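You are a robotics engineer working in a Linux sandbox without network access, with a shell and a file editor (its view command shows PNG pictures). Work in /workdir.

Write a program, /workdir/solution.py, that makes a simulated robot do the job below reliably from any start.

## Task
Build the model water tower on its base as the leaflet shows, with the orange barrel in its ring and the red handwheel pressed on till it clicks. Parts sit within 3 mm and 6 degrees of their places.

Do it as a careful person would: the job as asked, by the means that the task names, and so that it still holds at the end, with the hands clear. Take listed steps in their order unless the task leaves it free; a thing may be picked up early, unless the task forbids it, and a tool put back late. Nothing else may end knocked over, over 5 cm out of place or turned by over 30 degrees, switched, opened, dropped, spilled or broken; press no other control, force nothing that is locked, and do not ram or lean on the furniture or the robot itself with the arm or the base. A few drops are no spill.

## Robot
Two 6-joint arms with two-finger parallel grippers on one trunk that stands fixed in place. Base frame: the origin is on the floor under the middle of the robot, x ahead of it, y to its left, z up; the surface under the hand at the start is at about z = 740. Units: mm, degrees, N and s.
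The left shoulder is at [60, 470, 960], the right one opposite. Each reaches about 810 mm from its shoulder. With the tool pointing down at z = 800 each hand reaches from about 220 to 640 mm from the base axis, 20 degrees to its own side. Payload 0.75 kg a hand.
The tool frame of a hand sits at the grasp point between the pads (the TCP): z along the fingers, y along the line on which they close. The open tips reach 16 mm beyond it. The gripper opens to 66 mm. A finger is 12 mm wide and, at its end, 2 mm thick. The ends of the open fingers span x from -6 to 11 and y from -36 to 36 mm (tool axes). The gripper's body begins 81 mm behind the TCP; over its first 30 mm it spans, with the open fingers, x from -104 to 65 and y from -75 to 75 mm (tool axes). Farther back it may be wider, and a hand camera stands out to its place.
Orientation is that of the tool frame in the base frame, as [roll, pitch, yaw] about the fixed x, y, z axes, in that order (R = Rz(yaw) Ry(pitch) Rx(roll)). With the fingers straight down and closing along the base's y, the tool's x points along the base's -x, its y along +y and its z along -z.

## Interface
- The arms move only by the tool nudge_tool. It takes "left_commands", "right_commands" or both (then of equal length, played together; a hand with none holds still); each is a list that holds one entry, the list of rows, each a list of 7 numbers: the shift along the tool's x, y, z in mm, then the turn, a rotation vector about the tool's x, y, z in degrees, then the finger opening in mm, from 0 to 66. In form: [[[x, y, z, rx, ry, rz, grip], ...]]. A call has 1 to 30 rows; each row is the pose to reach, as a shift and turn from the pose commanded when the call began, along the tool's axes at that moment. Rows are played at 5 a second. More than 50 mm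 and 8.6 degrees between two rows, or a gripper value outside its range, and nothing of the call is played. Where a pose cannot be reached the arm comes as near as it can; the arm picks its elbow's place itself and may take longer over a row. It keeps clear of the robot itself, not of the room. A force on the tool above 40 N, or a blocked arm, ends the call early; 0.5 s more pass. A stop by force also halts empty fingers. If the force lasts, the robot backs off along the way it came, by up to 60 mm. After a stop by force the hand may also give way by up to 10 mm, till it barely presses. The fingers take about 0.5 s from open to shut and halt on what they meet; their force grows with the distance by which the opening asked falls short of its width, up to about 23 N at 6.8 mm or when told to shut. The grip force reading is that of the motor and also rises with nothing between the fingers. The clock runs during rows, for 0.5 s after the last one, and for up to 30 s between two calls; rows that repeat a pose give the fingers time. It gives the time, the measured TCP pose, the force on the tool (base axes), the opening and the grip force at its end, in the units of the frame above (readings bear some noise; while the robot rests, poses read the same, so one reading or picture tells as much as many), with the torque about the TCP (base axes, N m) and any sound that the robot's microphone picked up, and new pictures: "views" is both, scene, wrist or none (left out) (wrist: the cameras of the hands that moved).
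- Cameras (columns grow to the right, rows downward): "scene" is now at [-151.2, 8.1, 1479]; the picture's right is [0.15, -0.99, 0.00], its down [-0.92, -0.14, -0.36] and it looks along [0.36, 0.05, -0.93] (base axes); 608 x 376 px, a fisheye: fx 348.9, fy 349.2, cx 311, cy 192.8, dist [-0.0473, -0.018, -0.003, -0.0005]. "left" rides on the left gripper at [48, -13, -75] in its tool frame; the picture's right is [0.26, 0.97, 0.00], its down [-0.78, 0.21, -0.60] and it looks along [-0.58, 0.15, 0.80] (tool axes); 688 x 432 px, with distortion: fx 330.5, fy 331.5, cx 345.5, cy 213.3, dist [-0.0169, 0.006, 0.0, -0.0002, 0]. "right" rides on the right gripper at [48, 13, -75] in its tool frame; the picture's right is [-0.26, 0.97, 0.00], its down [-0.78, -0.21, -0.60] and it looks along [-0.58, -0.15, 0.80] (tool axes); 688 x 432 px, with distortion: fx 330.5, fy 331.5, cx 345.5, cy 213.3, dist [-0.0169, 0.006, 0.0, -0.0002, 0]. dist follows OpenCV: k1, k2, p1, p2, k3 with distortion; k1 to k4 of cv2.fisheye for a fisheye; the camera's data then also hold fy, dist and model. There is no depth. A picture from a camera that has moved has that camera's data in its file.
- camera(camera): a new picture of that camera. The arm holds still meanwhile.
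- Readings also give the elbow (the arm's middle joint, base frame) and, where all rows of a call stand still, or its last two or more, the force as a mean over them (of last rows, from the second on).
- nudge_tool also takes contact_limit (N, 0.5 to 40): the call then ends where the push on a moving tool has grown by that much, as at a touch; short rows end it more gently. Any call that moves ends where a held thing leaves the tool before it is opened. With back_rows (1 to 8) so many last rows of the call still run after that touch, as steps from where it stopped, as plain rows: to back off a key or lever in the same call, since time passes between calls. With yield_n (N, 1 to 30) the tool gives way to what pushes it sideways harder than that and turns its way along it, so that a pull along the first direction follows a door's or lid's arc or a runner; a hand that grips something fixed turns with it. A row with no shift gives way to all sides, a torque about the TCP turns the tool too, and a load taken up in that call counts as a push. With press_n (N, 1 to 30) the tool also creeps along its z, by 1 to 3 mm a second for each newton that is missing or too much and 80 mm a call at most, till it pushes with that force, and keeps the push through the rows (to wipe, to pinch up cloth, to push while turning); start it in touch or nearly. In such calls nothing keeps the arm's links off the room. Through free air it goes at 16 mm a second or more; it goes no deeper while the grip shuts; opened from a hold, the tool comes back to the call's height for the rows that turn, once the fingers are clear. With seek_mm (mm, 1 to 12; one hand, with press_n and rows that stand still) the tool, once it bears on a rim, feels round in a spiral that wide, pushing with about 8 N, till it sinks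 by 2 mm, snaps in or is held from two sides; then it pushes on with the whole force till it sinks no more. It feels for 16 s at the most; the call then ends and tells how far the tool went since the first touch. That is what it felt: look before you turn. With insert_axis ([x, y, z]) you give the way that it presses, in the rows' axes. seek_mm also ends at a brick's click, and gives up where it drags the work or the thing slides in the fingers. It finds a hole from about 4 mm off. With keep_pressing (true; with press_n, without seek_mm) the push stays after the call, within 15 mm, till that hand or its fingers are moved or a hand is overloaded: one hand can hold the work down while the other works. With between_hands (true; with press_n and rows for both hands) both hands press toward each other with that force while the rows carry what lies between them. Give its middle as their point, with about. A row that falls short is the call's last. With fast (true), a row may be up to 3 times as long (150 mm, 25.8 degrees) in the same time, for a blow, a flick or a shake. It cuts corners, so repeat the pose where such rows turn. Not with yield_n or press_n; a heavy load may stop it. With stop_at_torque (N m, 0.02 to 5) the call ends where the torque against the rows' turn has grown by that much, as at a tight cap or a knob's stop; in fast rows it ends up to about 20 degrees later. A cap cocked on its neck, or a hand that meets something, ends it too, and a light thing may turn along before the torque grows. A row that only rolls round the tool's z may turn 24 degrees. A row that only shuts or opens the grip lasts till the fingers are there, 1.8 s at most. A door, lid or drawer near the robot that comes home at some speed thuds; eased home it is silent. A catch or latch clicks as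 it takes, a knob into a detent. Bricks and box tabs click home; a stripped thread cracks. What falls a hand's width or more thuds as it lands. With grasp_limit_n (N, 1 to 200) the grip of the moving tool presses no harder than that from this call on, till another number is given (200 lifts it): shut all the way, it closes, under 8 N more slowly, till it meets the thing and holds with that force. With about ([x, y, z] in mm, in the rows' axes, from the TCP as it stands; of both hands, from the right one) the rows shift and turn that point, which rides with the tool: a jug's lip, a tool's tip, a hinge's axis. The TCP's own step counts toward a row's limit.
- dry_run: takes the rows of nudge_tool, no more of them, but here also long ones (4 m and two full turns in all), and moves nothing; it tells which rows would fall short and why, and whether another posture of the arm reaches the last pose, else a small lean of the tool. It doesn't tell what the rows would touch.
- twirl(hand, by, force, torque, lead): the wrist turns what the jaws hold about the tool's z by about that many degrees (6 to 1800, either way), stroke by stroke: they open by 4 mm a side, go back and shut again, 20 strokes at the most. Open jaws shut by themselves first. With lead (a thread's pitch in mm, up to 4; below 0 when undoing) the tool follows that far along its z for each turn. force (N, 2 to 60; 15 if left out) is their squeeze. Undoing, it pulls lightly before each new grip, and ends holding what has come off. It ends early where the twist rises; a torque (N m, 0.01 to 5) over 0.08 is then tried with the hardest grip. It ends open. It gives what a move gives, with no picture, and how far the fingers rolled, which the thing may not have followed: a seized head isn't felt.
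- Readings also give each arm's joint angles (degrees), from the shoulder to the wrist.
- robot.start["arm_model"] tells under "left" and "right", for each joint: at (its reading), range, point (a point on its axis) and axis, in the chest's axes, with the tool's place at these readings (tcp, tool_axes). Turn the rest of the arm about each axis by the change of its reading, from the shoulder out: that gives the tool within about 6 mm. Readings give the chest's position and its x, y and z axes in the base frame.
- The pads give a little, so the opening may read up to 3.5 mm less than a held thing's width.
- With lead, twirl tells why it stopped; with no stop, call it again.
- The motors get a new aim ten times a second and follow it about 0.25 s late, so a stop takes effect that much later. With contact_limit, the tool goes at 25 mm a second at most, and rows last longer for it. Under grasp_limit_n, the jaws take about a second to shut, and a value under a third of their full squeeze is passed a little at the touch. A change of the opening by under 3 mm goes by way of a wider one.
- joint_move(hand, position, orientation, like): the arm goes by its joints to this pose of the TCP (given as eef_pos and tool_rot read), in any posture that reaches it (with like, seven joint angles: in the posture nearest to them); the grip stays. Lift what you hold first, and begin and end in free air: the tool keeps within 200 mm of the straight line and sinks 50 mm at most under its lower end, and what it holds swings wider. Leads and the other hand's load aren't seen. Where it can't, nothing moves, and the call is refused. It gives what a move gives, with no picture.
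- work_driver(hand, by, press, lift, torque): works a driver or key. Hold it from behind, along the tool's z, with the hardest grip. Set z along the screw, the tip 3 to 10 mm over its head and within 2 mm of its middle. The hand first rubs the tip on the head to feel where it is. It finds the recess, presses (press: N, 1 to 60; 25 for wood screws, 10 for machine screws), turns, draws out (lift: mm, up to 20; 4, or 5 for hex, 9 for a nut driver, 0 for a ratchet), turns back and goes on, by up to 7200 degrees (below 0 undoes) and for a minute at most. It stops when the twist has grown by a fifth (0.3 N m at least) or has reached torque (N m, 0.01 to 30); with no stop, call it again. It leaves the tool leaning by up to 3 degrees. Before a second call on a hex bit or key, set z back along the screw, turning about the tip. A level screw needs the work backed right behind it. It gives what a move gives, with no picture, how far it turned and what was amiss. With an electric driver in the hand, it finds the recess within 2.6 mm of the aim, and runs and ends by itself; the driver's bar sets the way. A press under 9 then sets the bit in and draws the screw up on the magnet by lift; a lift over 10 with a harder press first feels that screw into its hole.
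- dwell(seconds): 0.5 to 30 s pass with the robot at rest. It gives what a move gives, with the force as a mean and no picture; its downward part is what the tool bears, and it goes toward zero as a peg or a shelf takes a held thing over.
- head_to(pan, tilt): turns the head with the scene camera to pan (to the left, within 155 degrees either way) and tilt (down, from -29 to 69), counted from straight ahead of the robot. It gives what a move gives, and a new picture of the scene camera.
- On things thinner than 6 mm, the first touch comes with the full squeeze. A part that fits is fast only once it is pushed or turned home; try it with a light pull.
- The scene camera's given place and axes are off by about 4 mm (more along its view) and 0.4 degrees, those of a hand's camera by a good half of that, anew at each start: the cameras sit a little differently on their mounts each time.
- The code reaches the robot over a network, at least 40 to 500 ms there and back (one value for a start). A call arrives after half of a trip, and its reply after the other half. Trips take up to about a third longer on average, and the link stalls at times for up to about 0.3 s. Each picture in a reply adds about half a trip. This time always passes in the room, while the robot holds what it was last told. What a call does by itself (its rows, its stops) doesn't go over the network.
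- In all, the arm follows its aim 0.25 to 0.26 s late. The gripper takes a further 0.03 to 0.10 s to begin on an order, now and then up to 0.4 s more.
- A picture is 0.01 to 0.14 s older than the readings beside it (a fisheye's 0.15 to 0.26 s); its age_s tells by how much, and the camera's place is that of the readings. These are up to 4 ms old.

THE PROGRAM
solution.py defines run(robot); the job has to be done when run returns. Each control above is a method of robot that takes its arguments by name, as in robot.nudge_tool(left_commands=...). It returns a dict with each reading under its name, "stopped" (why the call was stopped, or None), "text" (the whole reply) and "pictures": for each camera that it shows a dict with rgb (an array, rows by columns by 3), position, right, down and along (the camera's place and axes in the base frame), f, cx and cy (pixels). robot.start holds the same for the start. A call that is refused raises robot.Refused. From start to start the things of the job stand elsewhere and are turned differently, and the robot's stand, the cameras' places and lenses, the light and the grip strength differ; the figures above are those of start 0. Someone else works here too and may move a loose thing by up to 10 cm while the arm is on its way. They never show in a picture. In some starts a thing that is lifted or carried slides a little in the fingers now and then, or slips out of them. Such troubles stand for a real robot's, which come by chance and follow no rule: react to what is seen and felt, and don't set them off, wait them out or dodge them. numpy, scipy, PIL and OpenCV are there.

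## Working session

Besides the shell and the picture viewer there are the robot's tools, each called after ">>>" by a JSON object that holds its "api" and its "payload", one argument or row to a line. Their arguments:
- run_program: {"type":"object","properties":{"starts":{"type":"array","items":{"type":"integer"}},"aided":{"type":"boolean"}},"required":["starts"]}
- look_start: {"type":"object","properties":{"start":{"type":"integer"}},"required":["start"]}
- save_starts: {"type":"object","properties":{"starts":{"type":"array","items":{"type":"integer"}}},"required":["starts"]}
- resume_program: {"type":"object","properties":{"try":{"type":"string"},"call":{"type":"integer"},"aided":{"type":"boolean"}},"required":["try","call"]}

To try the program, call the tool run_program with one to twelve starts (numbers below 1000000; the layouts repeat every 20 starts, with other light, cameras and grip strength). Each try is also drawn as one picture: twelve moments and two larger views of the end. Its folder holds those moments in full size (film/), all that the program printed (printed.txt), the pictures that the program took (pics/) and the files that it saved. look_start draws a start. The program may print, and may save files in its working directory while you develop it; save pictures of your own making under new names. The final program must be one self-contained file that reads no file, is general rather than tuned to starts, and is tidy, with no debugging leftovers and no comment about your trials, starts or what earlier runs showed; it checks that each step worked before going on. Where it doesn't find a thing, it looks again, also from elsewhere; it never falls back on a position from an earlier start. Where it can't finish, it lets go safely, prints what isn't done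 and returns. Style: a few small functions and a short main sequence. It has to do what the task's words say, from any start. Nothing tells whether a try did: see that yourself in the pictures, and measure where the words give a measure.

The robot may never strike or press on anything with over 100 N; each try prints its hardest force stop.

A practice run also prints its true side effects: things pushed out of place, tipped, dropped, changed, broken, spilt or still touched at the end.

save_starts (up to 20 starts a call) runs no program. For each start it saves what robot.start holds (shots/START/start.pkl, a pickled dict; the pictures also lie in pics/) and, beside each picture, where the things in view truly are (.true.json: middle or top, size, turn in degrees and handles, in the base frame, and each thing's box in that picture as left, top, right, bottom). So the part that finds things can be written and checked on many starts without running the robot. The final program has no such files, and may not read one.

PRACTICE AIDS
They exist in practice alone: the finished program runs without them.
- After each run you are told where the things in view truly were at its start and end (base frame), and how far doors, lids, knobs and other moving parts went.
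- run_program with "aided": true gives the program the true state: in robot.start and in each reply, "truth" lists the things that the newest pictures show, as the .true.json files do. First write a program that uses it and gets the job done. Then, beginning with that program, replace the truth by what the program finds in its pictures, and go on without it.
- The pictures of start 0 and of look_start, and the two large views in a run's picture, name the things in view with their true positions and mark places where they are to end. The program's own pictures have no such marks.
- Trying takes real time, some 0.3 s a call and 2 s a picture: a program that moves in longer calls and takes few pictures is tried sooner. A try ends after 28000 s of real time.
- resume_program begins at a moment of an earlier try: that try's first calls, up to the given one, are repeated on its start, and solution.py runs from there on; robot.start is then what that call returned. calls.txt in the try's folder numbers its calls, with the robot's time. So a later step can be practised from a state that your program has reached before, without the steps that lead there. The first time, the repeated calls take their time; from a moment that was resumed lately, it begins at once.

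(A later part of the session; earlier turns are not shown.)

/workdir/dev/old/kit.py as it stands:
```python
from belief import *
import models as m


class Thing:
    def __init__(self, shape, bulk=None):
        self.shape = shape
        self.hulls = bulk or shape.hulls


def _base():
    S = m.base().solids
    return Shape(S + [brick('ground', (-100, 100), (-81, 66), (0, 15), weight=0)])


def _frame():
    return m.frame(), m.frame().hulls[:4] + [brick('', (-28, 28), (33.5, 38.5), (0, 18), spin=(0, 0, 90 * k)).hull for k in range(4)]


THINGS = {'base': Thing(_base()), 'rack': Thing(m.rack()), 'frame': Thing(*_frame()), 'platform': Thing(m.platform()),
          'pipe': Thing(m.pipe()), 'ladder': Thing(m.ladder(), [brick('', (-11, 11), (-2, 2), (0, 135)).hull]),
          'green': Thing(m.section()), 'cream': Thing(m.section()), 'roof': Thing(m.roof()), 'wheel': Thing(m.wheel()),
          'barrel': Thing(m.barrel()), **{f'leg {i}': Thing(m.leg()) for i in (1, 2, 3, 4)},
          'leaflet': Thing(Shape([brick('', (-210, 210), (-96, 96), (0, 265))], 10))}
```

```bash
cd /workdir/dev; cat kit.py cell.py plan.py
```

```text
from belief import *


# ---------------------------------------------------------------- the kit

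UPRIGHT = (np.eye(4),)
LEANS = np.arange(-110, 111, 10)
FINGER_MIDDLE = 3.2


class Thing:
    """A thing's shape, the turns that leave it unchanged, the ways it can rest on a table and be gripped."""

    def __init__(self, solids, turns=1, grips=(), rests=UPRIGHT, bulk=None, spacing=2.0, flip=()):
        self.shape = Shape(solids, spacing)
        self.hulls = [solid.hull for solid in bulk or solids]
        self.round = turns > 4
        self.symmetries = every(spins(turns), [np.eye(4), *flip])
        self.rests = [raised(T, -apply(T, self.shape.corners)[:, 2].min()) for T in rests]
        self.grips = [grip for group in grips for grip in group]


def grips(point, beyond, width, yaws=(0,), lean=110):
    """Tool poses (with the width gripped) at which the fingertips reach so far beyond a point of a thing."""
    leans = LEANS[abs(LEANS) <= lean]
    return [(T, width) for T in every(pose(point), pointing(yaws, leans), pose((-FINGER_MIDDLE, 0, beyond - 16)))]


def cup(foot, top, outside, hole, chamfer=1.5):
    return [(outside, foot), (outside, top), *[(hole + chamfer, top)] * (chamfer > 0), (hole, top - chamfer), (hole, foot)]


def rod(paint, radius, start, end, weight=1.0):
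    way = np.subtract(end, start)
    spin = unit(np.cross([0, 0, 1], way)) * np.degrees(np.arccos(unit(way)[2]))
    return lathed(paint, [(radius, 0), (radius, norm(way))], start, spin, sides=8, weight=weight)


CORNERS = [(x, y, 0) for x in (-36, 36) for y in (-36, 36)]
SLOT, RING, VALVE = (0, -58.5, 0), (-74, -35, 0), (73.8, -30, 0)
LYING = (turn(1, 90),)
UPSIDE_DOWN = (turn(1, 180),)


def make_base():
    rim = np.array([np.add(centre, 30 * turn(2, 90 * i + a)[:2, 0]) for i, centre in
                    enumerate([(70, 35.5), (-70, 35.5), (-70, -51.5), (70, -51.5)]) for a in (0, 30, 60, 90)])
    return Thing([*(squared('stone', cup(15.2, 31.3, 10.37, 5.22), at) for at in CORNERS),
                  lathed('stone', cup(15.2, 29.3, 10.55, 5.22)),
                  squared('stone', cup(15.2, 25.2, 6.07, 2.46), SLOT, longer=(9, 0)),
                  lathed('stone', cup(15.2, 20.7, 14.7, 11.5, 0), RING),
                  squared('green', [(10.9, 15.2), (10.9, 30.5)], VALVE),
                  lathed('steel', [(2.86, 30.5), (2.86, 39.3)], VALVE, sides=12),
                  rod('blue', 2.8, (10, 0, 18.7), (62, 0, 18.7)),
                  Solid('ground', np.array([np.c_[rim, np.full(len(rim), z)] for z in (0, 15)]), weight=0)],
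                 grips=[grips((0, 0, 25), 5, 21, np.arange(0, 360, 15), 50)])


RACK_PLACES = {**{f'leg {i + 1}': pose((75, 53.2 * (i - 1.5), 8)) for i in range(4)},
               'pipe': pose((-0.2, 59.8, 8)), 'ladder': pose((-0.2, -40.5, 8), (0, 0, -90))}


def make_rack():
    at = [T[:3, 3] * [1, 1, 0] for T in RACK_PLACES.values()]
    return Thing([*(squared('wood', cup(8, 26.3, 10.64, 6.88, 0), xy) for xy in at[:4]),
                  lathed('wood', cup(8, 26.3, 12, 6.3, 0), at[4]),
                  squared('wood', cup(8, 26.3, 7.76, 4.06, 0), at[5], longer=(0, 9.1)),
                  brick('wood', (-110, 110), (-110, 110), (0, 8), weight=0.3)])


def make_leg():
    return Thing([squared('rust', [(3.5, 0), (5, 1.5), (5, 50.7)]), squared('rust', [(7.8, 50.7), (7.8, 53)]),
                  squared('rust', [(5, 53), (5, 103.9)]), lathed('rust', [(2.95, 103.9), (2.95, 111.5), (1.1, 114.5)], sides=12)],
                 4, [grips((0, 0, 93), 10, 10)], UPRIGHT + (turn(1, 88),))


def make_pipe():
    return Thing([lathed('blue', [(3.45, 0), (4.95, 1.5), (4.95, 136), (3.45, 137.5)], sides=16)],
                 24, [grips((0, 0, 130), 7, 10)], UPRIGHT + LYING, flip=[pose((0, 0, 137.5), (0, 180, 0))])


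def make_ladder():
    rails = [squared('yellow', [(0.5, 0), (1.45, 1), (1.45, 134.7), (0.5, 135.7)], (x, 0, 0), longer=(0, 0.63))
             for x in (-9.53, 9.53)]
    rungs = [rod('yellow', 1.05, (-8.1, 0, z), (8.1, 0, z), 0.5) for z in np.linspace(6, 129.7, 18)]
    return Thing(rails + rungs, 2, [grips((0, 0, 129), 7, 22, [90]), grips((0, 0, 127), 7, 4)], UPRIGHT + (turn(0, 90),),
                 [brick('yellow', (-11, 11), (-2, 2), (0, 135.7))], flip=[pose((0, 0, 135.7), (0, 180, 0))])


def make_frame():
    sleeves = [squared('steel', cup(0, 17.8, 8.22, 5.48, 1.2), at) for at in CORNERS]
    girder = [[brick('steel', (-27.8, 27.8), (34, 38), z, spin=(0, 0, 90 * side)) for side in range(4)]
              for z in ((0, 2.4), (15.4, 17.8), (0, 17.8))]
    return Thing(sleeves + girder[0] + girder[1], 4, [grips((0, 36, 11), 7, 4, [0, 180], 50)],
                 bulk=sleeves + girder[2], flip=[pose((0, 0, 17.8), (0, 180, 0))])


def make_platform():
    body = [brick('deck', (-51.9, 51.9), (-51.9, 51.9), (0, 5)),
            lathed('steel', [(24.75, 5), (24.75, 13.5), (23.25, 15), (7, 15), (5.45, 13.4), (5.45, 5)], sides=32),
            squared('steel', cup(0, 5, 6.6, 3.7, 0), (0, -58.3, 0), longer=(8.7, 0))]
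    holes = [lathed('dark', [(3.6, 5), (3.6, 5.01)], at, sides=12) for at in CORNERS]
    posts = [(-15, -50.3), (-50.3, -50.3), (-50.3, 50.3), (50.3, 50.3), (50.3, -50.3), (15, -50.3)]
    rails = [rod('steel', 0.8, (*a, 21), (*b, 21), 0.4) for a, b in zip(posts, posts[1:])]
    fences = [brick('steel', (a[0], b[0] + 0.5), (a[1], b[1] + 0.5), (5, 22)) for a, b in zip(posts, posts[1:])]
    return Thing(body + holes + rails, 1, [grips((0, 0, 12), 5, 49.5, np.arange(0, 360, 15), 50)], bulk=body + fences)


def make_section(paint):
    body = [lathed(paint, [(27.95, 0), (27.95, 36)], sides=32),
            lathed('steel', [(24.7, 36), (24.7, 41.5), (23.2, 43)], sides=32)]
    bands = [lathed('rust', [(27.8, z), (27.8, z + 2.9)], sides=32, weight=0.5) for z in (3.2, 27.4)]
    return Thing(body + bands, 24, [grips((0, 0, 24), 8, 56, lean=80)], UPRIGHT + LYING, body)


def make_roof():
    return Thing([lathed('red', [(30, 0), (30, 9.8), (7, 24.3)], sides=32),
                  lathed('red', [(7, 24.3), (7, 37.5), (2.9, 40.6)], sides=16)], 24, [grips((0, 0, 32), 5, 14, lean=60)])


def make_wheel():
    return Thing([lathed('red', [(14, 4.1), (14, 12), (10.86, 12), (10.86, 8.8), (6.5, 8.8), (6.5, 9.8), (3.2, 9.8), (3.2, 0)])],
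                 24, [grips((0, 0, 9), 5, 28, lean=70)], spacing=1.5)


def make_barrel():
    return Thing([lathed('orange', [(10.7, 0), (10.7, 31.8)])], 24, [grips((0, 0, 21), 6, 21.5)], UPRIGHT + LYING,
                 spacing=1.5, flip=[pose((0, 0, 31.8), (0, 180, 0))])


def make_leaflet():
    return Thing([tapered('paper', (0, -210, 210, -96, 96), (265, -210, 210, 36, 42))], spacing=8)


LEGS = [f'leg {i}' for i in (1, 2, 3, 4)]
THINGS = {'base': make_base(), 'rack': make_rack(), 'leaflet': make_leaflet(), **dict.fromkeys(LEGS, make_leg()),
          'board': Thing([brick('wood', (-140, 140), (-125, 125), (0, 8))], 2, spacing=6),
          'frame': make_frame(), 'platform': make_platform(), 'ladder': make_ladder(), 'pipe': make_pipe(),
          'green': make_section('green'), 'cream': make_section('cream'), 'roof': make_roof(),
          'wheel': make_wheel(), 'barrel': make_barrel()}
from kit import *
from vis import *


# ---------------------------------------------------------------- keeping clear

TABLE = 740
ROOM = [brick('dark', (-300, 195), (-700, 700), (700, 840)).hull, brick('dark', (0, 900), (-900, -690), (700, 1300)).hull]
FOREARM_HULL = brick('dark', (-30, 30), (-30, 30), (-260, 30)).hull
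FAR = 30


class Trouble(Exception):
    """A step didn't go as it should."""


def clearance(scene, centres, radii):
    """The least gap between each set of balls and the table or the hulls of a scene, up to FAR."""
    gaps = np.minimum(centres[..., 2] - TABLE - radii, FAR)
    radii = np.broadcast_to(radii, gaps.shape)
    for hulls, T in scene:
        corners = apply(T, np.vstack([hull.corners for hull in hulls]))
        near = np.maximum(corners.min(0) - centres, centres - corners.max(0)).max(-1) - radii < FAR
        if near.any():
            local = apply(inv(T), centres[near])
            gaps[near] = np.minimum(gaps[near], np.min([hull.gap(local) for hull in hulls], 0) - radii[near])
    return gaps.min(-1)


def arm_scene(hand, q, opening):
    frames = joint_frames(hand, q)
    return [(BODY_HULLS + finger_hulls(round(opening)), frames[-1]), ([FOREARM_HULL], frames[3])]


def stepped(hand, corners, length, angle):
    """Postures along straight lines between the corners, no farther apart than that; the first is left out."""
    path = []
    for start, end in zip(corners, corners[1:]):
        T = forward(hand, np.linspace(start, end, 5))
        steps = twist(inv(T[:-1]) @ T[1:])
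        count = 4 * max(norm(steps[:, :3], axis=1).max() / length, norm(steps[:, 3:], axis=1).max() / angle)
        path += list(np.linspace(start, end, int(count) + 2)[1:])


def park_posture(hand):
    return inverse(hand, shifted(pointing(0, 5)[0], np.add(SHOULDER[hand], (240, 0, 120)) * [1, 0.85, 1]))


# ---------------------------------------------------------------- the robot and its room

class Cell:
    def __init__(self, robot):
        self.robot, self.belief = robot, Belief()
        self.known, self.command, self.width, self.reply = [], {}, {}, None
        self.grip = dict.fromkeys(HANDS, OPEN)
        self.side, self.trim = {}, {}
        self.take(robot.start)

    def take(self, reply):
        self.reply = reply
        for hand in HANDS:
            T = pose(reply[hand + '_eef_pos'], Rotation.from_euler('xyz', reply[hand + '_tool_rot'], True).as_rotvec(True))
            self.belief.read(hand, inverse(hand, T))
            self.width[hand] = reply[hand + '_gripper_width']

    def put(self, name, parent, T, spread):
        self.belief.set(name, parent, T, spread)
        self.known += [name] * (name not in self.known)

    def where(self, name):
        return self.belief.where(name)

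    def held(self, hand):
        return [name for name in self.known if self.belief.parent[name] == hand]

    def scene(self, without=()):
        """The hulls of the things and of the arms, each group with its pose."""
        things = [(THINGS[name].hulls, self.where(name)) for name in self.known
                  if name not in without and self.belief.parent[name] not in without]
        return things + [part for hand in HANDS if hand not in without
                         for part in arm_scene(hand, self.belief.posture(hand), self.width[hand])]

    def room_for(self, hand, q, scene, opening=None, loaded=True):
        """The clearance of an arm, and of what it holds, in each of the postures."""
        balls = [hand_balls(round(opening or self.width[hand]))]
        for name in self.held(hand) if loaded else ():
            points = apply(self.belief.value[name], thinned(THINGS[name].shape.points, 80))
            balls.append(np.c_[points, np.ones(len(points))])
        return clearance(scene + [(ROOM, np.eye(4))], *arm_balls(hand, q, np.vstack(balls)))

    # moving

    def restart(self, hand):
        """Gives the arm a known command that holds it where it is."""
        q = self.belief.joints[hand]
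        self.command[hand], self.side[hand], self.trim[hand] = q - friction_band(hand, q)[0], np.zeros(6), np.zeros(6)
        T = forward(hand, self.command[hand])
        self.take(self.robot.joint_move(hand=hand, position=T[:3, 3].tolist(),
                                        orientation=Rotation.from_matrix(T[:3, :3]).as_euler('xyz', True).tolist()))

    def play(self, hand, commands, **options):
        """Sends joint commands as rows of nudge_tool."""
        commands = stepped(hand, [self.command[hand], *commands], 46, 8)
        for first in range(0, len(commands), 30):
            batch = commands[first:first + 30]
            rows = twist(inv(forward(hand, self.command[hand])) @ forward(hand, batch))
            rows = np.c_[rows, np.full(len(rows), self.grip[hand])]
            self.take(self.robot.nudge_tool(**{hand + '_commands': [rows.tolist()]}, **options))
            self.command[hand] = batch[-1]
            stopped = self.reply['stopped']
            if stopped:
                self.restart(hand)
                raise Trouble(f'the {hand} arm was stopped: {stopped}')

    def follow(self, hand, path, free=True):
        """Leads the arm through true postures; each joint's command runs ahead by its friction.

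        What a move in free air falls short by is made up for in the next one."""
        wanted = path - self.belief.value[hand + ' joints']
        middle, half = friction_band(hand, wanted)
        sides = []
        for step in np.diff(np.vstack([self.belief.joints[hand], wanted]), axis=0):
            self.side[hand] = np.where(abs(step) > 0.03, np.sign(step), self.side[hand])
            sides.append(self.side[hand])
        trims = self.trim[hand] * 0.95 ** np.arange(len(path))[:, None]
        commands = wanted - middle + sides * half + trims
        self.play(hand, [*commands, commands[-1]])
        if free:
            self.trim[hand] = np.clip(trims[-1] + wanted[-1] - self.belief.joints[hand], -0.7, 0.7)

    def relax(self, hand):
        """Takes the load off the arm's joints."""
        q = self.belief.joints[hand]
        self.side[hand] = np.zeros(6)
        self.play(hand, [q - friction_band(hand, q)[0] + self.trim[hand] / 2])

    def posture_for(self, hand, T):
        q = inverse(hand, T @ inv(self.belief.value[hand]))
        if np.isnan(q).any() or (q < LOWEST - 5).any() or (q > HIGHEST + 4).any():
            raise Trouble(f'the {hand} arm cannot reach far enough')
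        return q

    def slide(self, hand, T, step=12, free=True):
        """Moves the tool along a straight line."""
        start = self.where(hand)
        way = twist(inv(start) @ T)
        count = int(max(norm(way[:3]) / step, norm(way[3:]) / 4)) + 1
        poses = np.array([start @ moved(way * (i + 1) / count) for i in range(count)])
        self.follow(hand, self.posture_for(hand, poses), free)

    def settle(self, hand, T, point, within=0.7):
        """Corrects the tool's pose until a point that rides with it (base frame, at the goal) is in place."""
        for _ in range(7):
            error = self.where(hand) @ inv(T)
            miss = apply(error, [point])[0] - point
            if norm(miss * [1, 1, 0.6]) < within and norm(twist(error)[3:]) < within:
                return
            self.slide(hand, T)

    def is_clear(self, hand, corners, scene):
        path = np.vstack([corners[0], stepped(hand, corners, 12, 4)])
        gaps = self.room_for(hand, path, scene)
        covered = np.r_[0, np.cumsum(norm(np.diff(forward(hand, path)[:, :3, 3], axis=0), axis=1))]
        wanted = np.minimum(gaps[0] + 0.15 * covered, gaps[-1] + 0.15 * (covered[-1] - covered))
        return (gaps > np.minimum(wanted, 20) - 2).all()

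    def route(self, hand, goal):
        """Corners of a clear way to a posture: straight, or by way of higher postures."""
        scene, start = self.scene([hand]), self.belief.posture(hand)

        def ways_out(q):
            T = forward(hand, q)
            home = unit(np.subtract(SHOULDER[hand], T[:3, 3]) * [1, 1, 0])
            above = [inverse(hand, shifted(raised(T, up), back * home)) for up, back in
                     ((50, 0), (60, 50), (120, 20), (130, 90), (200, 60), (200, 150))]
            above += [q - [0, lift, -bend, 0, 0, 0] for lift, bend in ((8, 0), (16, 4), (28, 10))]
            return [[]] + [[via] for via in above if np.isfinite(strain(via)) and self.is_clear(hand, [q, via], scene)]

        if self.is_clear(hand, [start, goal], scene):
            return [start, goal]
        routes = [[start, *out, *middle, *back, goal] for out, middle, back in
                  product(ways_out(start), ([], [park_posture(hand)]), ways_out(goal))]
        for corners in sorted(routes, key=lambda r: norm(np.diff(r, axis=0) * [3, 3, 2, 1, 1, 0.5], axis=1).sum()):
            if self.is_clear(hand, corners, scene):
                return corners
        raise Trouble(f'no clear way for the {hand} arm')

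    def travel(self, hand, goal):
        corners, path = self.route(hand, goal), []
        for start, end in zip(corners, corners[1:]):
            line = np.vstack([start, stepped(hand, [start, end], 40, 7.5)])
            path += [0.6 * line[0] + 0.4 * line[1], *line[1:-1], 0.3 * line[-2] + 0.7 * line[-1], line[-1]]
        self.follow(hand, np.array(path))

    def park(self, hand):
        if abs(self.belief.posture(hand) - park_posture(hand)).max() > 8:
            self.travel(hand, park_posture(hand))

    def make_room(self, hand, postures):
        """Parks the other arm if it is in the way of these postures."""
        other = OTHER[hand]
        if self.room_for(hand, postures, arm_scene(other, self.belief.posture(other), self.width[other])).min() < FAR - 5:
            self.park(other)

    def set_grip(self, hand, opening):
        if opening != self.grip[hand]:
            self.grip[hand] = opening
            self.play(hand, [self.command[hand]] * 3)

    # seeing

    def picture(self, camera):
        return View(self.robot.camera(camera=camera)['pictures'][camera], camera + ' eye')

    def screens(self, eye, without):
        back = inv(self.where(eye))
        own = self.belief.parent[eye]
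        screens = [(hulls, back @ T, 1.0) for hulls, T in self.scene([without, own])]
        if own in HANDS:
            screens += [(finger_hulls(round(self.width[own])), back @ self.where(own), 1.0)]
        return screens

    def measure(self, view, name):
        """Fits a thing near where it is believed to be. None: not in view; False: not there."""
        prior, spread = self.belief.between(view.eye, name), self.belief.doubt(view.eye, name)[0]
        T, information, match, count = fit(view, THINGS[name].shape, prior, spread, self.screens(view.eye, name))
        if count < 30:
            return None
        if match < 0.3:
            return False
        self.belief.update(view.eye, name, T, information)
        return True

    def measure_mount(self, view, hand):
        """Learns from the open fingers how the camera sits on the hand."""
        prior, spread = self.belief.between(view.eye, hand), self.belief.doubt(view.eye, hand)[0]
        T, information, match, _ = fit(view, finger_shape(), prior, spread, starts=[pose((0, 0, z)) for z in (-3, 0, 3)])
        if match > 0.45:
            self.belief.update(view.eye, hand, T, information / 4)


# ---------------------------------------------------------------- viewpoints

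GAZE = unit(np.array([0, -0.2, 1]))
VIEW_TURNS = every(pointing(np.arange(0, 360, 20), [0, 12, 24, 36, 48, 60, 72]), turn(2, [0, 40, -40, 90, -90]))


def in_sight(eye, points, scene):
    """Which points a hand's camera at that pose has between its open fingers, with nothing before them."""
    x, y, z = apply(inv(eye), points).T
    seen = (abs(y) < 0.6 * z) & ((abs(x) < 0.3 * z) | (y < -0.3 * z) & (abs(x) < 0.9 * z))
    for hulls, T in scene:
        back = inv(T)
        for hull in hulls:
            seen &= ~hull.hides((back @ eye)[:3, 3], apply(back, points), -0.5)
    return seen


def viewpoint(cell, hand, points, scene, distance=170, elevation=45, unlike=(), hiding=None):
    """The best posture from which a hand's camera sees the points, and from other sides than the unlike ones."""
    eyes = VIEW_TURNS @ MOUNT[hand]
    sights = np.tile(eyes[:, :3, :3] @ GAZE, (3, 1))
    reach = np.repeat([distance, 1.3 * distance, 1.8 * distance], len(eyes))
    tools = shifted(np.tile(VIEW_TURNS, (3, 1, 1)), points.mean(0) - reach[:, None] * sights - np.tile(eyes[:, :3, 3], (3, 1)))
    q = inverse(hand, tools)
    cost = (strain(q) + 2.5 * (reach / distance - 1) + ((np.degrees(np.arcsin(-sights[:, 2])) - elevation) / 25) ** 2
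            + np.nan_to_num(abs(q - cell.belief.posture(hand)).max(1)) / 200)
    for sight in unlike:
        cost += 3 * np.exp(-(norm(sights - sight, axis=1) / 0.5) ** 2)
    order = np.argsort(cost)[:min(np.isfinite(cost).sum(), 400)]
    order = order[cell.room_for(hand, q[order], scene, OPEN) > 22] if len(order) else order
    best = np.inf, None
    for i in order[:60]:
        if cost[i] < best[0]:
            seen = in_sight(tools[i] @ MOUNT[hand], points, scene if hiding is None else hiding).mean()
            best = min(best, (cost[i] + 8 * (1 - seen) if seen > 0.3 else np.inf, q[i]), key=lambda b: b[0])
    return best[1]
from cell import *


# ---------------------------------------------------------------- where things go, and by which grip

class Seat:
    """A part's place in the frame of what carries it.

    On the way down the part passes gates: (what holds the gate, its height above the place)."""

    def __init__(self, holder, place, *gates):
        self.holder, self.place, self.gates = holder, pose(place) if np.ndim(place) == 1 else place, gates
        self.rise = gates[0][1] + 20 if gates else 25

    def where(self, cell):
        return cell.where(self.holder) @ self.place


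LEG_SEATS = [Seat('base', np.add(corner, (0, 0, 15.2)), ('base', 16.1)) for corner in CORNERS]
SEATS = {'frame': Seat('base', (0, 0, 68.2), ('base', 61.5)),
         'platform': Seat('base', (0, 0, 119.1), ('base', 10.6)),
         'ladder': Seat('base', np.add(SLOT, (0, 0, 15.2)), ('platform', 108.9), ('base', 10)),
         'pipe': Seat('base', (0, 0, 15.2), ('platform', 118.9), ('base', 14.1)),
         'green': Seat('platform', (0, 0, 5), ('pipe', 28.6), ('platform', 10)),
         'cream': Seat('green', (0, 0, 36), ('green', 7)),
         'roof': Seat('cream', (0, 0, 36), ('cream', 7)),
         'wheel': Seat('base', np.add(VALVE, (0, 0, 30.5)), ('base', 8.8)),
         'barrel': Seat('base', np.add(RING, (0, 0, 15.2)), ('base', 5.5))}
BACK = 50
TAKING, LEAVING = 16, 8


def opening_for(width, slack):
    return min(OPEN, round(width + slack))


def grip_costs(cell, name, T, rise, scene, slack):
    """How awkward it is to grip a thing at T and to lift it, by hand, symmetry and grip."""
    thing = THINGS[name]
    tools = every(T, thing.symmetries, [grip for grip, _ in thing.grips])
    openings = np.tile([opening_for(width, slack) for _, width in thing.grips], len(thing.symmetries))
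    stations = np.array([tools, tools @ pose((0, 0, -BACK / 2)), tools @ pose((0, 0, -BACK)), raised(tools, rise)])
    costs = []
    for hand in HANDS:
        q = inverse(hand, stations)
        cost, gap = strain(q).max(0) + 2 * (1 + tools[:, 2, 2]), np.zeros(len(tools))
        for opening in set(openings):
            usable = np.isfinite(cost) & (tools[:, 2, 2] < 0.05) & (openings == opening)
            if usable.any():
                gap[usable] = cell.room_for(hand, q[:, usable], scene, opening, False).min(0)
        costs.append(np.where(gap > 0, cost + 2 / (1 + abs(gap) / 2), np.inf))
    return np.reshape(costs, (2, len(thing.symmetries), -1))
```

```bash
cd /workdir/dev; cat vis.py tools.py mock0.py t2.py data10.py mont.py
```

```text
from geom import *


# ---------------------------------------------------------------- pictures

class View:
    """One picture with its lens and its colour gradients."""

    def __init__(self, picture, eye=None):
        self.rgb, self.eye = picture['rgb'], eye
        self.focal = np.array([picture['f'], picture['fy']])
        self.centre = np.array([picture['cx'], picture['cy']])
        self.dist, self.fisheye = picture['dist'], picture['model'] == 'fisheye'
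        self.size = np.array(self.rgb.shape[1::-1])
        self.smooth = cv2.GaussianBlur(self.rgb.astype(np.float32), (0, 0), 0.7)
        tones = cv2.transform(self.smooth, np.float32([[0.33, 0.34, 0.33], [0.7, -0.7, 0], [0.35, 0.35, -0.7]]))
        tones[..., 1:] = cv2.GaussianBlur(tones[..., 1:], (0, 0), 0.7)
        level = cv2.GaussianBlur(tones[..., 0], (0, 0), 7)[..., None] + 15
        self.slopes = [cv2.Sobel(tones, cv2.CV_32F, dx, 1 - dx, scale=1 / 8) / level for dx in (1, 0)]
        self.floor = max(0.018, 2.2 * np.median(norm(self.slopes[0][::4, ::4], axis=2)))
        self.edge_maps = None

    def project(self, points):
        x, y, z = np.moveaxis(points, -1, 0)
        z = np.maximum(z, 1.0)
        x, y, k = x / z, y / z, self.dist
        rr = x * x + y * y
        if self.fisheye:
            r = np.sqrt(rr) + 1e-9
            a = np.arctan(r)
            gain = a * (1 + k[0] * a ** 2 + k[1] * a ** 4 + k[2] * a ** 6 + k[3] * a ** 8) / r
            flat = x * gain, y * gain
        else:
            rr = np.minimum(rr, 3)
            gain = 1 + k[0] * rr + k[1] * rr ** 2 + k[4] * rr ** 3
            flat = (x * gain + 2 * k[2] * x * y + k[3] * (rr + 2 * x * x),
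                    y * gain + 2 * k[3] * x * y + k[2] * (rr + 2 * y * y))
        return np.stack(flat, -1) * self.focal + self.centre

    def inside(self, pixels, border=4):
        return ((pixels > border) & (pixels < self.size - 1 - border)).all(-1)

    def strength(self, slope_x, slope_y, nx, ny):
        """How clear an edge with the normal (nx, ny) is, 0 to 1, with its raw and its signed contrast."""
        across = slope_x * nx + slope_y * ny
        power = (across ** 2).sum(-1)
        stray = ((slope_y * nx - slope_x * ny) ** 2).sum(-1)
        return power / (power + 4 * stray + self.floor ** 2), np.sqrt(power), across[..., 0]

    def maps(self):
        """Edge strength for each of eight directions, on the ridges of the contrast only."""
        if self.edge_maps is None:
            self.edge_maps = []
            for a in np.arange(8) * np.pi / 8:
                nx, ny = np.float32([np.cos(a), np.sin(a)])
                clear, contrast, _ = self.strength(*self.slopes, nx, ny)
                ahead, behind = (cv2.warpAffine(contrast, np.float32([[1, 0, s * nx], [0, 1, s * ny]]),
                                                tuple(self.size)) for s in (1, -1))
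                ridge = clear * ((contrast >= ahead) & (contrast >= behind))
                self.edge_maps.append(cv2.GaussianBlur(ridge, (0, 0), 1.5))
            self.edge_maps = np.array(self.edge_maps)
        return self.edge_maps


def lookup(image, pixels):
    return cv2.remap(image, pixels.astype(np.float32), None, cv2.INTER_LINEAR, borderMode=cv2.BORDER_REPLICATE)


def visible(view, shape, T, screens, limit=450):
    """Indices of the edge points of a shape at T (camera frame) that the view should show."""
    eye = inv(T)[:3, 3]
    front = np.einsum('nkj,nj->nk', shape.normals, eye - shape.points) > 0
    faces = front.sum(1)
    shown = np.select([shape.kind == SMOOTH, shape.kind == GROOVE], [faces == 1, faces == 2], faces > 0)
    index = np.flatnonzero(shown)
    index = index[view.inside(view.project(apply(T, shape.points[index])))]
    index = index[np.unique(np.linspace(0, len(index) - 1, min(len(index), 2 * limit)).astype(int))]
    for i, hull in enumerate(shape.hulls):
        index = index[(shape.owner[index] == i) | ~hull.hides(eye, shape.points[index], -0.25)]
    for hulls, place, margin in screens:
        back = inv(place)
        for hull in hulls:
            index = index[~hull.hides(back[:3, 3], apply(back @ T, shape.points[index]), margin)]
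    return index[np.unique(np.linspace(0, len(index) - 1, min(len(index), limit)).astype(int))]


def outline(view, shape, index, T):
    """Pixels and normals of edge points, their motion with the pose, and which side should be brighter."""
    local = shape.points[index]
    points = apply(T, local)
    pixels = view.project(points)
    motion = np.stack([view.project(points + 0.1 * axis) - pixels for axis in T[:3, :3].T], -1) * 10
    normal = unit(np.einsum('nij,nj->ni', motion, shape.along[index]))[:, ::-1] * [1, -1]
    shift = np.einsum('ni,nij->nj', normal, motion)
    faces = shape.normals[index]
    facing = np.einsum('nkj,nj->nk', faces, unit(inv(T)[:3, 3] - local))
    swap = faces[:, 0, 2] > faces[:, 1, 2]
    upper, lower = np.where(swap[:, None, None], faces, faces[:, ::-1]).transpose(1, 0, 2)
    onto_upper = upper * (upper * lower).sum(1, keepdims=True) - lower
    known = (upper[:, 2] - lower[:, 2] > 0.25) & ((facing.min(1) > 0.1) & (shape.kind[index] == RIDGE)
                                                  | (shape.kind[index] == MOUTH))
    brighter = np.sign((shift * onto_upper).sum(1)) * known
    return pixels, normal, np.c_[shift, np.radians(np.cross(local, shift))], brighter


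def edge_peaks(view, pixels, normal, brighter, reach):
    """Offsets along the normals of the picture's edges, and how clear each is."""
    offsets = np.arange(-reach - 1, reach + 2.0)
    at = pixels[:, None] + offsets[:, None] * normal[:, None]
    clear, contrast, signed = view.strength(*(lookup(s, at) for s in view.slopes),
                                            normal[:, 0, None, None], normal[:, 1, None, None])
    before, here, after = contrast[:, :-2], contrast[:, 1:-1], contrast[:, 2:]
    peak = (here > before) & (here >= after)
    fine = np.where(peak, (after - before) / (4 * here - 2 * before - 2 * after + 1e-9), 0)
    clear = np.where(signed * brighter[:, None] < 0, 0.15 * clear, clear)
    return offsets[1:-1] + fine, clear[:, 1:-1] * peak


def refine(view, shape, index, prior, stiffness, T, widths=(2.5, 1.6, 1.1, 0.8)):
    """Pulls the edges of a shape onto the picture's. Gives the pose, its information and the match."""
    weight = shape.weight[index]
    worth = min(1.0, 40 / weight.sum()) / 0.4 ** 2
    for width in widths:
        pixels, normal, jacobian, brighter = outline(view, shape, index, T)
        offsets, clear = edge_peaks(view, pixels, normal, brighter, int(2.5 * width + 1))
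        away, step = twist(inv(prior) @ T), np.zeros(6)
        for _ in range(3):
            pull = clear * np.exp(-0.5 * ((offsets - (jacobian @ step)[:, None]) / width) ** 2)
            match = pull.max(1)
            pull = pull ** 2 * (weight / ((pull ** 2).sum(1) + 0.08))[:, None] * worth / max(1, width) ** 2
            information = jacobian.T @ (jacobian * pull.sum(1)[:, None])
            step = np.linalg.solve(information + stiffness, jacobian.T @ (pull * offsets).sum(1) - stiffness @ away)
        T = T @ moved(step)
    return T, information, match @ weight / weight.sum()


def likely_shifts(view, shape, index, T, spread, count):
    """Steps from T, within its spread, that shift the outline onto many edges."""
    pixels, normal, _, _ = outline(view, shape, index[::len(index) // 200 + 1], T)
    middle = shape.points[index].mean(0, keepdims=True)
    spot = view.project(apply(T, middle))[0]
    motion = np.array([view.project(apply(T @ moved(0.1 * d), middle))[0] - spot for d in np.eye(6)]).T * 10
    cloud = motion @ spread @ motion.T + 1e-3 * np.eye(2)
    reach = np.minimum(3 * np.sqrt(np.diag(cloud)), 70).astype(int)
    if reach.max() < 3:
        return []
    grid = np.stack(np.meshgrid(*(np.arange(-r, r + 1, 2) for r in reach + reach % 2)), -1)
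    at = np.clip(pixels.round().astype(int) + grid[:, :, None], 0, view.size - 1)
    bins = np.round(np.arctan2(normal[:, 1], normal[:, 0]) / np.pi * 8).astype(int) % 8
    score = view.maps()[bins, at[..., 1], at[..., 0]].mean(-1).astype(np.float32)
    score *= np.exp(-0.015 * np.einsum('...i,ij,...j', grid, inv(cloud), grid)).astype(np.float32)
    tops = score == cv2.dilate(score, np.ones((3, 3)))
    best = grid[tops][np.argsort(-score[tops])[:count]]
    return list(best @ (spread @ motion.T @ inv(cloud)).T)


def fit(view, shape, prior, spread, screens=(), starts=(np.eye(4),), count=3):
    """The best pose of a shape near a prior one (camera frame): pose, information, match, points used."""
    stiffness = inv(spread)
    found = []
    for start in starts:
        T = prior @ start
        index = visible(view, shape, T, screens)
        if len(index) < 20:
            continue
        for step in [np.zeros(6)] + likely_shifts(view, shape, index, T, spread, count):
            result, _, match = refine(view, shape, index, prior, stiffness, T @ moved(step), (2.5, 1.6, 1.1))
            away = twist(inv(prior) @ result)
            found.append((match - 0.003 * away @ stiffness @ away, result))
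    if found:
        T = max(found, key=lambda f: f[0])[1]
        index = visible(view, shape, T, screens)
        if len(index) >= 20:
            return *refine(view, shape, index, prior, stiffness, T, (2.0, 1.3, 0.9, 0.8)), len(index)
    return prior, np.zeros((6, 6)), 0.0, 0
import sys,json,pickle,glob
sys.path.insert(0,'/workdir/dev')
from vis import *
import kin
np.set_printoptions(precision=2,suppress=True,linewidth=200)
def loadpic(f):
    f=f.replace('.png','');d=json.load(open(f+'.json'));d['rgb']=cv2.imread(f+'.png')[:,:,::-1].copy();return d
def draw(view,items,zoom=3,box=None,size=None,flip=True,screens=(),gain=1.0):
    pts=[]
    for shape,T in items:
        i=visible(view,shape,T,screens,3000)
        if len(i): pts.append(view.project(apply(T,shape.points[i])))
    P=np.vstack(pts) if pts else np.array([[0,0],view.size-1.])
    if box is None: box=np.r_[np.maximum(P.min(0)-15,0),np.minimum(P.max(0)+15,view.size)].astype(int)
    box=np.array(box)
    if size: zoom=size/max(box[2:]-box[:2])
    im=cv2.resize(np.clip(view.rgb[box[1]:box[3],box[0]:box[2],::-1]*float(gain),0,255).astype(np.uint8),None,fx=zoom,fy=zoom,interpolation=cv2.INTER_CUBIC)
    for p in ((P-box[:2]+.5)*zoom-.5).round().astype(int):
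        if 0<=p[0]<im.shape[1]-1 and 0<=p[1]<im.shape[0]-1: im[p[1]:p[1]+2,p[0]:p[0]+2]=(255,255,0) if pts else 0
    return im[::-1,::-1].copy() if flip else im
def sheet(ims,cols,out='/workdir/dev/v/a.png'):
    H=max(i.shape[0] for i in ims);W=max(i.shape[1] for i in ims)
    ims=[cv2.copyMakeBorder(i,0,H-i.shape[0],0,W-i.shape[1],0) for i in ims]
    while len(ims)%cols: ims.append(ims[0]*0)
    cv2.imwrite(out,np.vstack([np.hstack(ims[i:i+cols]) for i in range(0,len(ims),cols)]))
def tune(build,params,free,obs,rounds=3,spread=np.diag([3,3,3,2,2,2.])**2,quiet=False):
    """obs: list of [view,T,screens]; refines params and poses together"""
    params=dict(params)
    for rd in range(rounds):
        S=build(**params);dP=[]
        for k in free:
            S2=build(**dict(params,**{k:params[k]+.05}))
            a=np.concatenate([s.start for s in S2.solids]);b=np.concatenate([s.end for s in S2.solids])
            dP.append((a[S.edge]*(1-S.share)+b[S.edge]*S.share-S.points)/.05 if len(a)==sum(len(s.start) for s in S.solids) else 0*S.points)
        dP=np.stack(dP,-1);H=np.eye(len(free))*10;g=np.zeros(len(free));ms=[]
        for o in obs:
            v,T,scr=o[:3];i=visible(v,S,T,scr,1500)
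            if len(i)<20: continue
            o[1],_,m=refine(v,S,i,T,inv(spread),T,(1.6,1.1));ms.append(m)
            px,n,J,br=outline(v,S,i,o[1]);w=1.6 if rd<rounds-3 else 1.0
            off,cl=edge_peaks(v,px,n,br,5);pull=(cl*np.exp(-.5*(off/w)**2))**2;pull/=pull.sum(1)[:,None]+.08
            W=pull.sum(1);Wr=(pull*off).sum(1);Jp=np.einsum('nj,njk->nk',J[:,:3],dP[i])
            A=J.T@(J*W[:,None])+inv(spread)*.1;B=J.T@(Jp*W[:,None]);K=np.linalg.solve(A,B)
            H+=Jp.T@(Jp*W[:,None])-B.T@K;g+=Jp.T@Wr-K.T@(J.T@Wr)
        for k,d in zip(free,np.linalg.solve(H,g)): params[k]+=np.clip(d*1.3,-.5,.5)
    if not quiet: print('match',np.mean(ms).round(3),len(ms),{k:round(float(params[k]),2) for k in free})
    return params
import sys,pickle,json,copy
sys.path.insert(0,'/workdir/dev')
from arm import *
class Refused(Exception): pass
class Mock:
    Refused=Refused
    def __init__(s,n):
        s.start=pickle.load(open(f'/workdir/shots/{n}/start.pkl','rb'));s.truth=json.load(open(f'/workdir/shots/{n}/pics/000_scene.true.json'))['things'];s.start['truth']=s.truth
        s.pics=dict(s.start['pictures']);s.t=0;s.calls=0;s.npics=0;s.g={h:66 for h in HANDS}
        s.cmd={h:pose(s.start[h+'_eef_pos'],Rotation.from_euler('xyz',s.start[h+'_tool_rot'],True).as_rotvec(True)) for h in HANDS}
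        s.q={h:inverse(h,s.cmd[h]) for h in HANDS}
    def to(s,h,T):
        s.cmd[h]=T;q=inverse(h,T);assert np.isfinite(q).all();m,w=friction_band(h,q);s.q[h]=np.clip(s.q[h],q+m-w,q+m+w)
    def reply(s,cams=()):
        s.calls+=1;s.npics+=len(cams);r=dict(time_s=s.t,stopped=None,text='',truth=s.truth,pictures={c:s.pics[c] for c in cams})
        for h in HANDS:
            T=forward(h,s.q[h]);r[h+'_eef_pos']=T[:3,3].round(1).tolist();r[h+'_tool_rot']=Rotation.from_matrix(T[:3,:3]).as_euler('xyz',True).round(1).tolist();r[h+'_gripper_width']=s.g[h];r[h+'_contact_force']=[0,0,0]
        return r
    def joint_move(s,hand,position,orientation,**k): s.to(hand,pose(position,Rotation.from_euler('xyz',orientation,True).as_rotvec(True)));s.t+=1;return s.reply()
    def nudge_tool(s,views=None,**k):
        json.dumps(k)
        for h in HANDS:
            if h+'_commands' in k:
                rows=k[h+'_commands'][0];assert 1<=len(rows)<=30;T0=s.cmd[h]
                for r in rows:
                    T=T0@moved(r[:6]);d=twist(inv(s.cmd[h])@T);assert norm(d[:3])<50 and norm(d[3:])<8.6 and 0<=r[6]<=66,d;s.to(h,T);s.grip(h,r[6])
                s.t+=.2*len(rows)+.7;cam=h
        return s.reply([cam] if views else [])
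    def grip(s,h,g): s.g[h]=g
    def head_to(s,pan,tilt): return s.reply(['scene'])
    def dwell(s,seconds): s.t+=seconds;return s.reply()
    def camera(s,camera): s.npics+=1;return dict(pictures={camera:s.pics[camera]},text='')
import json,time,sys
from plan import *
from data10 import truth_poses
from mock0 import Mock
np.set_printoptions(precision=1,suppress=True,linewidth=220)
def layout(n):
    P={}
    for c in('left','right','scene'):
        tp=truth_poses(json.load(open(f'/workdir/shots/{n}/pics/000_{c}.true.json'))['things'])
        if 'leg 4' not in tp: tp={k:v for k,v in tp.items() if not k.startswith('leg')}
        P.update({k:v[0] for k,v in tp.items()})
    if 'rack' not in P and 'pipe' in P: P['rack']=pose([P['pipe'][0,3],P['pipe'][1,3]-60,740],[0,0,heading(P['pipe'])+90])
    if 'rack' in P: P.update({k:P['rack']@T for k,T in RACK_PLACES.items()})
    P.setdefault('leaflet',pose((721,-20,740),(0,0,-89)))
    return P
if __name__=='__main__':
  for n in range(20):
    c=Cell(Mock(n));P=layout(n)
    for k,T in P.items(): c.put(k,None,T,[1]*6)
    out=[]
    for name,seat in [*zip(LEGS,LEG_SEATS),*SEATS.items()]:
        if name[:3] not in sys.argv[1:]: c.put(name,seat.holder,seat.place,[1]*6);continue
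        if name not in P: out.append(f'{name}:?');c.put(name,seat.holder,seat.place,[1]*6);continue
        sc=c.scene([name,*HANDS]);a=grip_costs(c,name,c.where(name),30,sc,TAKING).min(1);b=grip_costs(c,name,seat.where(c),seat.rise,sc,LEAVING).min(1)
        t=a+b;h,g=np.unravel_index(t.argmin(),t.shape);G=THINGS[name].grips[g][0]
        out.append(f'{name[:3]}:'+(f'{"LR"[h]}{t.min():.1f}/{180-tilt(G):.0f}' if np.isfinite(t.min()) else f'--({a.min():.1f},{b[0].min():.1f},{b[1].min():.1f})'))
        c.put(name,seat.holder,seat.place,[1]*6)
    print(n,P['base'][:2,3].astype(int),int(heading(P['base'])),*out)
from tools import *
from belief import *
import models as m
NAMES={'tower base':'base','girder board':'rack','grey brace frame':'frame','tower platform':'platform','blue standpipe':'pipe','yellow model ladder':'ladder','green tank section':'green','cream tank section':'cream','red tank roof':'roof','red handwheel':'wheel','orange model barrel':'barrel','water tower leaflet':'leaflet','tank board':'board'}
def truth_poses(truth):
    out={};legs=[]
    for t in truth:
        name=NAMES.get(t['name'],'leg' if t['name']=='tower leg' else None)
        if name is None: continue
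        T=pose(t['centre'],[0,0,t['yaw']+(90 if name=='rack' else 0)])
        if name=='barrel' and t['tilt']>60: T=T@turn(0,90)
        T=T@pose([0,{'base':8,'platform':6.5}.get(name,0),-t['size'][2]/2])
        if name=='leg': legs.append((T,t['tilt']))
        else: out[name]=(T,t['tilt'])
    for i,l in enumerate(legs): out[f'leg {i+1}']=l
    return out
def load10(n):
    D=pickle.load(open(f'/workdir/runs/010_start{n}/log.pkl','rb'));b=D['belief']
    for h in HANDS: b.value[h]=np.eye(4)
    for e in D['log']:
        e['view']=View(e['pic'])
        if e['h']=='scene': continue
        b.joints=dict(e['q']);e['C']=b.where(e['h']+' eye');e['tool']=b.where(e['h'])
        e['screens']=[(finger_hulls(66),inv(e['C'])@e['tool'],1.0)]
    P={}
    for t in D['truths']:
        tp=truth_poses(t)
        if 'leg 4' not in tp: tp={k:v for k,v in tp.items() if not k.startswith('leg')}
        P.update(tp)
    D['P']=P
    return D
import sys,cv2,numpy as np,os
# usage: mont.py out cols scale flip files...
out,cols,sc,flip=sys.argv[1],int(sys.argv[2]),float(sys.argv[3]),int(sys.argv[4])
ims=[]
for f in sys.argv[5:]:
    im=cv2.imread(f)
    if flip: im=im[::-1,::-1].copy()
    im=cv2.resize(im,None,fx=sc,fy=sc,interpolation=cv2.INTER_CUBIC if sc>1 else cv2.INTER_AREA)
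    cv2.putText(im,os.path.basename(f)[:-4],(5,16),0,.55,(0,255,255),2)
    ims.append(im)
H=max(i.shape[0] for i in ims);W=max(i.shape[1] for i in ims)
ims=[cv2.copyMakeBorder(i,0,H-i.shape[0],0,W-i.shape[1],0) for i in ims]
while len(ims)%cols: ims.append(ims[0]*0)
cv2.imwrite(out,np.vstack([np.hstack(ims[i:i+cols]) for i in range(0,len(ims),cols)]))
```

View /workdir/start0/pics/000_scene.png

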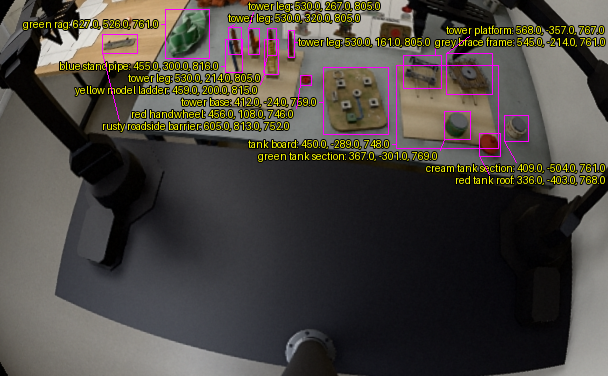

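```bash
cd /workdir; ls runs; ls runs/010_start3 runs/010_start3/pics | head -80; cat shots/3/pics/000_scene.true.json | head -c 2500
```

```text
002_start1
003_start4
004_start13
005_start13
006_start13
006_start4
007_start0
007_start1
007_start12
007_start13
007_start15
007_start6
008_start13
008_start6
009_start0
009_start13
009_start3
009_start9
010_start13
010_start3
010_start9
011_start13
runs/010_start3:
calls.txt
film
film.png
log.pkl
pics
printed.txt
solution.py

runs/010_start3/pics:
000_left.json
000_left.png
000_right.json
000_right.png
000_scene.json
000_scene.png
006_scene.json
006_scene.png
007_left.json
007_left.png
008_left.json
008_left.png
010_left.json
010_left.png
012_left.json
012_left.png
013_left.json
013_left.png
035_left.json
035_left.png
036_left.json
036_left.png
038_left.json
038_left.png
039_left.json
039_left.png
041_left.json
041_left.png
042_left.json
042_left.png
046_left.json
046_left.png
047_left.json
047_left.png
049_left.json
049_left.png
051_left.json
051_left.png
052_left.json
052_left.png
056_left.json
056_left.png
057_left.json
057_left.png
060_left.json
060_left.png
061_left.json
061_left.png
064_right.json
064_right.png
065_right.json
065_right.png
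067_right.json
067_right.png
068_right.json
068_right.png
070_right.json
070_right.png
089_right.json
089_right.png
091_right.json
091_right.png
092_right.json
092_right.png
094_right.json
094_right.png
095_right.json
095_right.png
096_right.json
096_right.png
{"time_s": 0.0, "things": [{"name": "tower base", "centre": [394.0, -76.0, 759.0], "size": [201.0, 147.0, 39.0], "yaw": -105.0, "tilt": 0, "foot_top_z": [740.0, 779.0], "box": [174, 84, 256, 148]}, {"name": "tower leg", "centre": [480.0, 270.0, 805.0], "size": [16.0, 16.0, 114.0], "yaw": -90.0, "tilt": 0, "foot_top_z": [748.0, 862.0], "box": [77, 134, 98, 157]}, {"name": "tower leg", "centre": [480.0, 217.0, 805.0], "size": [16.0, 16.0, 114.0], "yaw": -90.0, "tilt": 0, "foot_top_z": [748.0, 862.0], "box": [91, 124, 113, 147]}, {"name": "tower leg", "centre": [480.0, 164.0, 805.0], "size": [16.0, 16.0, 114.0], "yaw": -90.0, "tilt": 0, "foot_top_z": [748.0, 862.0], "box": [107, 113, 128, 138]}, {"name": "tower leg", "centre": [480.0, 111.0, 805.0], "size": [16.0, 16.0, 114.0], "yaw": -90.0, "tilt": 0, "foot_top_z": [748.0, 862.0], "box": [124, 102, 145, 128]}, {"name": "grey brace frame", "centre": [450.0, -307.0, 765.0], "size": [88.0, 88.0, 18.0], "yaw": 21.0, "tilt": 0, "foot_top_z": [756.0, 774.0], "box": [256, 42, 302, 79]}, {"name": "tower platform", "centre": [460.0, -542.0, 756.0], "size": [104.0, 117.0, 22.0], "yaw": -2.0, "tilt": 5, "foot_top_z": [740.0, 772.0], "box": [321, 16, 370, 50]}, {"name": "blue standpipe", "centre": [405.0, 250.0, 816.0], "size": [10.0, 10.0, 137.0], "yaw": -90.0, "tilt": 0, "foot_top_z": [748.0, 885.0], "box": [81, 147, 109, 174]}, {"name": "yellow model ladder", "centre": [409.0, 150.0, 815.0], "size": [22.0, 4.0, 135.0], "yaw": -90.0, "tilt": 3, "foot_top_z": [748.0, 883.0], "box":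 [111, 122, 142, 155]}, {"name": "green tank section", "centre": [335.0, -267.0, 769.0], "size": [56.0, 56.0, 43.0], "yaw": -90.0, "tilt": 0, "foot_top_z": [748.0, 791.0], "box": [276, 79, 299, 105]}, {"name": "cream tank section", "centre": [334.0, -386.0, 769.0], "size": [56.0, 56.0, 43.0], "yaw": 91.0, "tilt": 0, "foot_top_z": [748.0, 791.0], "box": [317, 62, 339, 86]}, {"name": "red tank roof", "centre": [343.0, -511.0, 767.0], "size": [60.0, 60.0, 41.0], "yaw": -80.0, "tilt": 14, "foot_top_z": [739.0, 795.0], "box": [350, 49, 372, 68]}, {"name": "orange model barrel", "centre": [535.0, 143.0, 751.0], "size": [22.0, 22.0, 32.0], "yaw": -87.0, "tilt": 90, "foot_top_z": [736.0, 766.0], "box": [123, 112, 135, 126]}, {"name": "red handwheel", "centre": [526.0, 202.0, 747.0], "size": [28.0, 28.0, 12.0], "yaw": 98.0, "tilt": 13, "foot_top_z": [738.0, 757.0], "box": [109, 127, 118, 137]}, {"name": "tank board", "centre": [410.0, -362.0, 748.0], 
```

```bash
cd /workdir; ls runs/010_start3/pics/*.png | tail -25 | tr '\n' ' '; python3 dev/mont.py dev/v/a.png 3 0.8 1 runs/010_start3/pics/{008_left,036_left,047_left,057_left,065_right,092_right}.png; python3 dev/mont.py dev/v/b.png 2 1.3 0 runs/010_start3/pics/006_scene.png runs/010_start13/pics/006_scene.png
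```

```text
runs/010_start3/pics/046_left.png runs/010_start3/pics/047_left.png runs/010_start3/pics/049_left.png runs/010_start3/pics/051_left.png runs/010_start3/pics/052_left.png runs/010_start3/pics/056_left.png runs/010_start3/pics/057_left.png runs/010_start3/pics/060_left.png runs/010_start3/pics/061_left.png runs/010_start3/pics/064_right.png runs/010_start3/pics/065_right.png runs/010_start3/pics/067_right.png runs/010_start3/pics/068_right.png runs/010_start3/pics/070_right.png runs/010_start3/pics/089_right.png runs/010_start3/pics/091_right.png runs/010_start3/pics/092_right.png runs/010_start3/pics/094_right.png runs/010_start3/pics/095_right.png runs/010_start3/pics/096_right.png runs/010_start3/pics/098_right.png runs/010_start3/pics/099_right.png runs/010_start3/pics/100_right.png runs/010_start3/pics/101_right.png runs/010_start3/pics/103_right.png 
```

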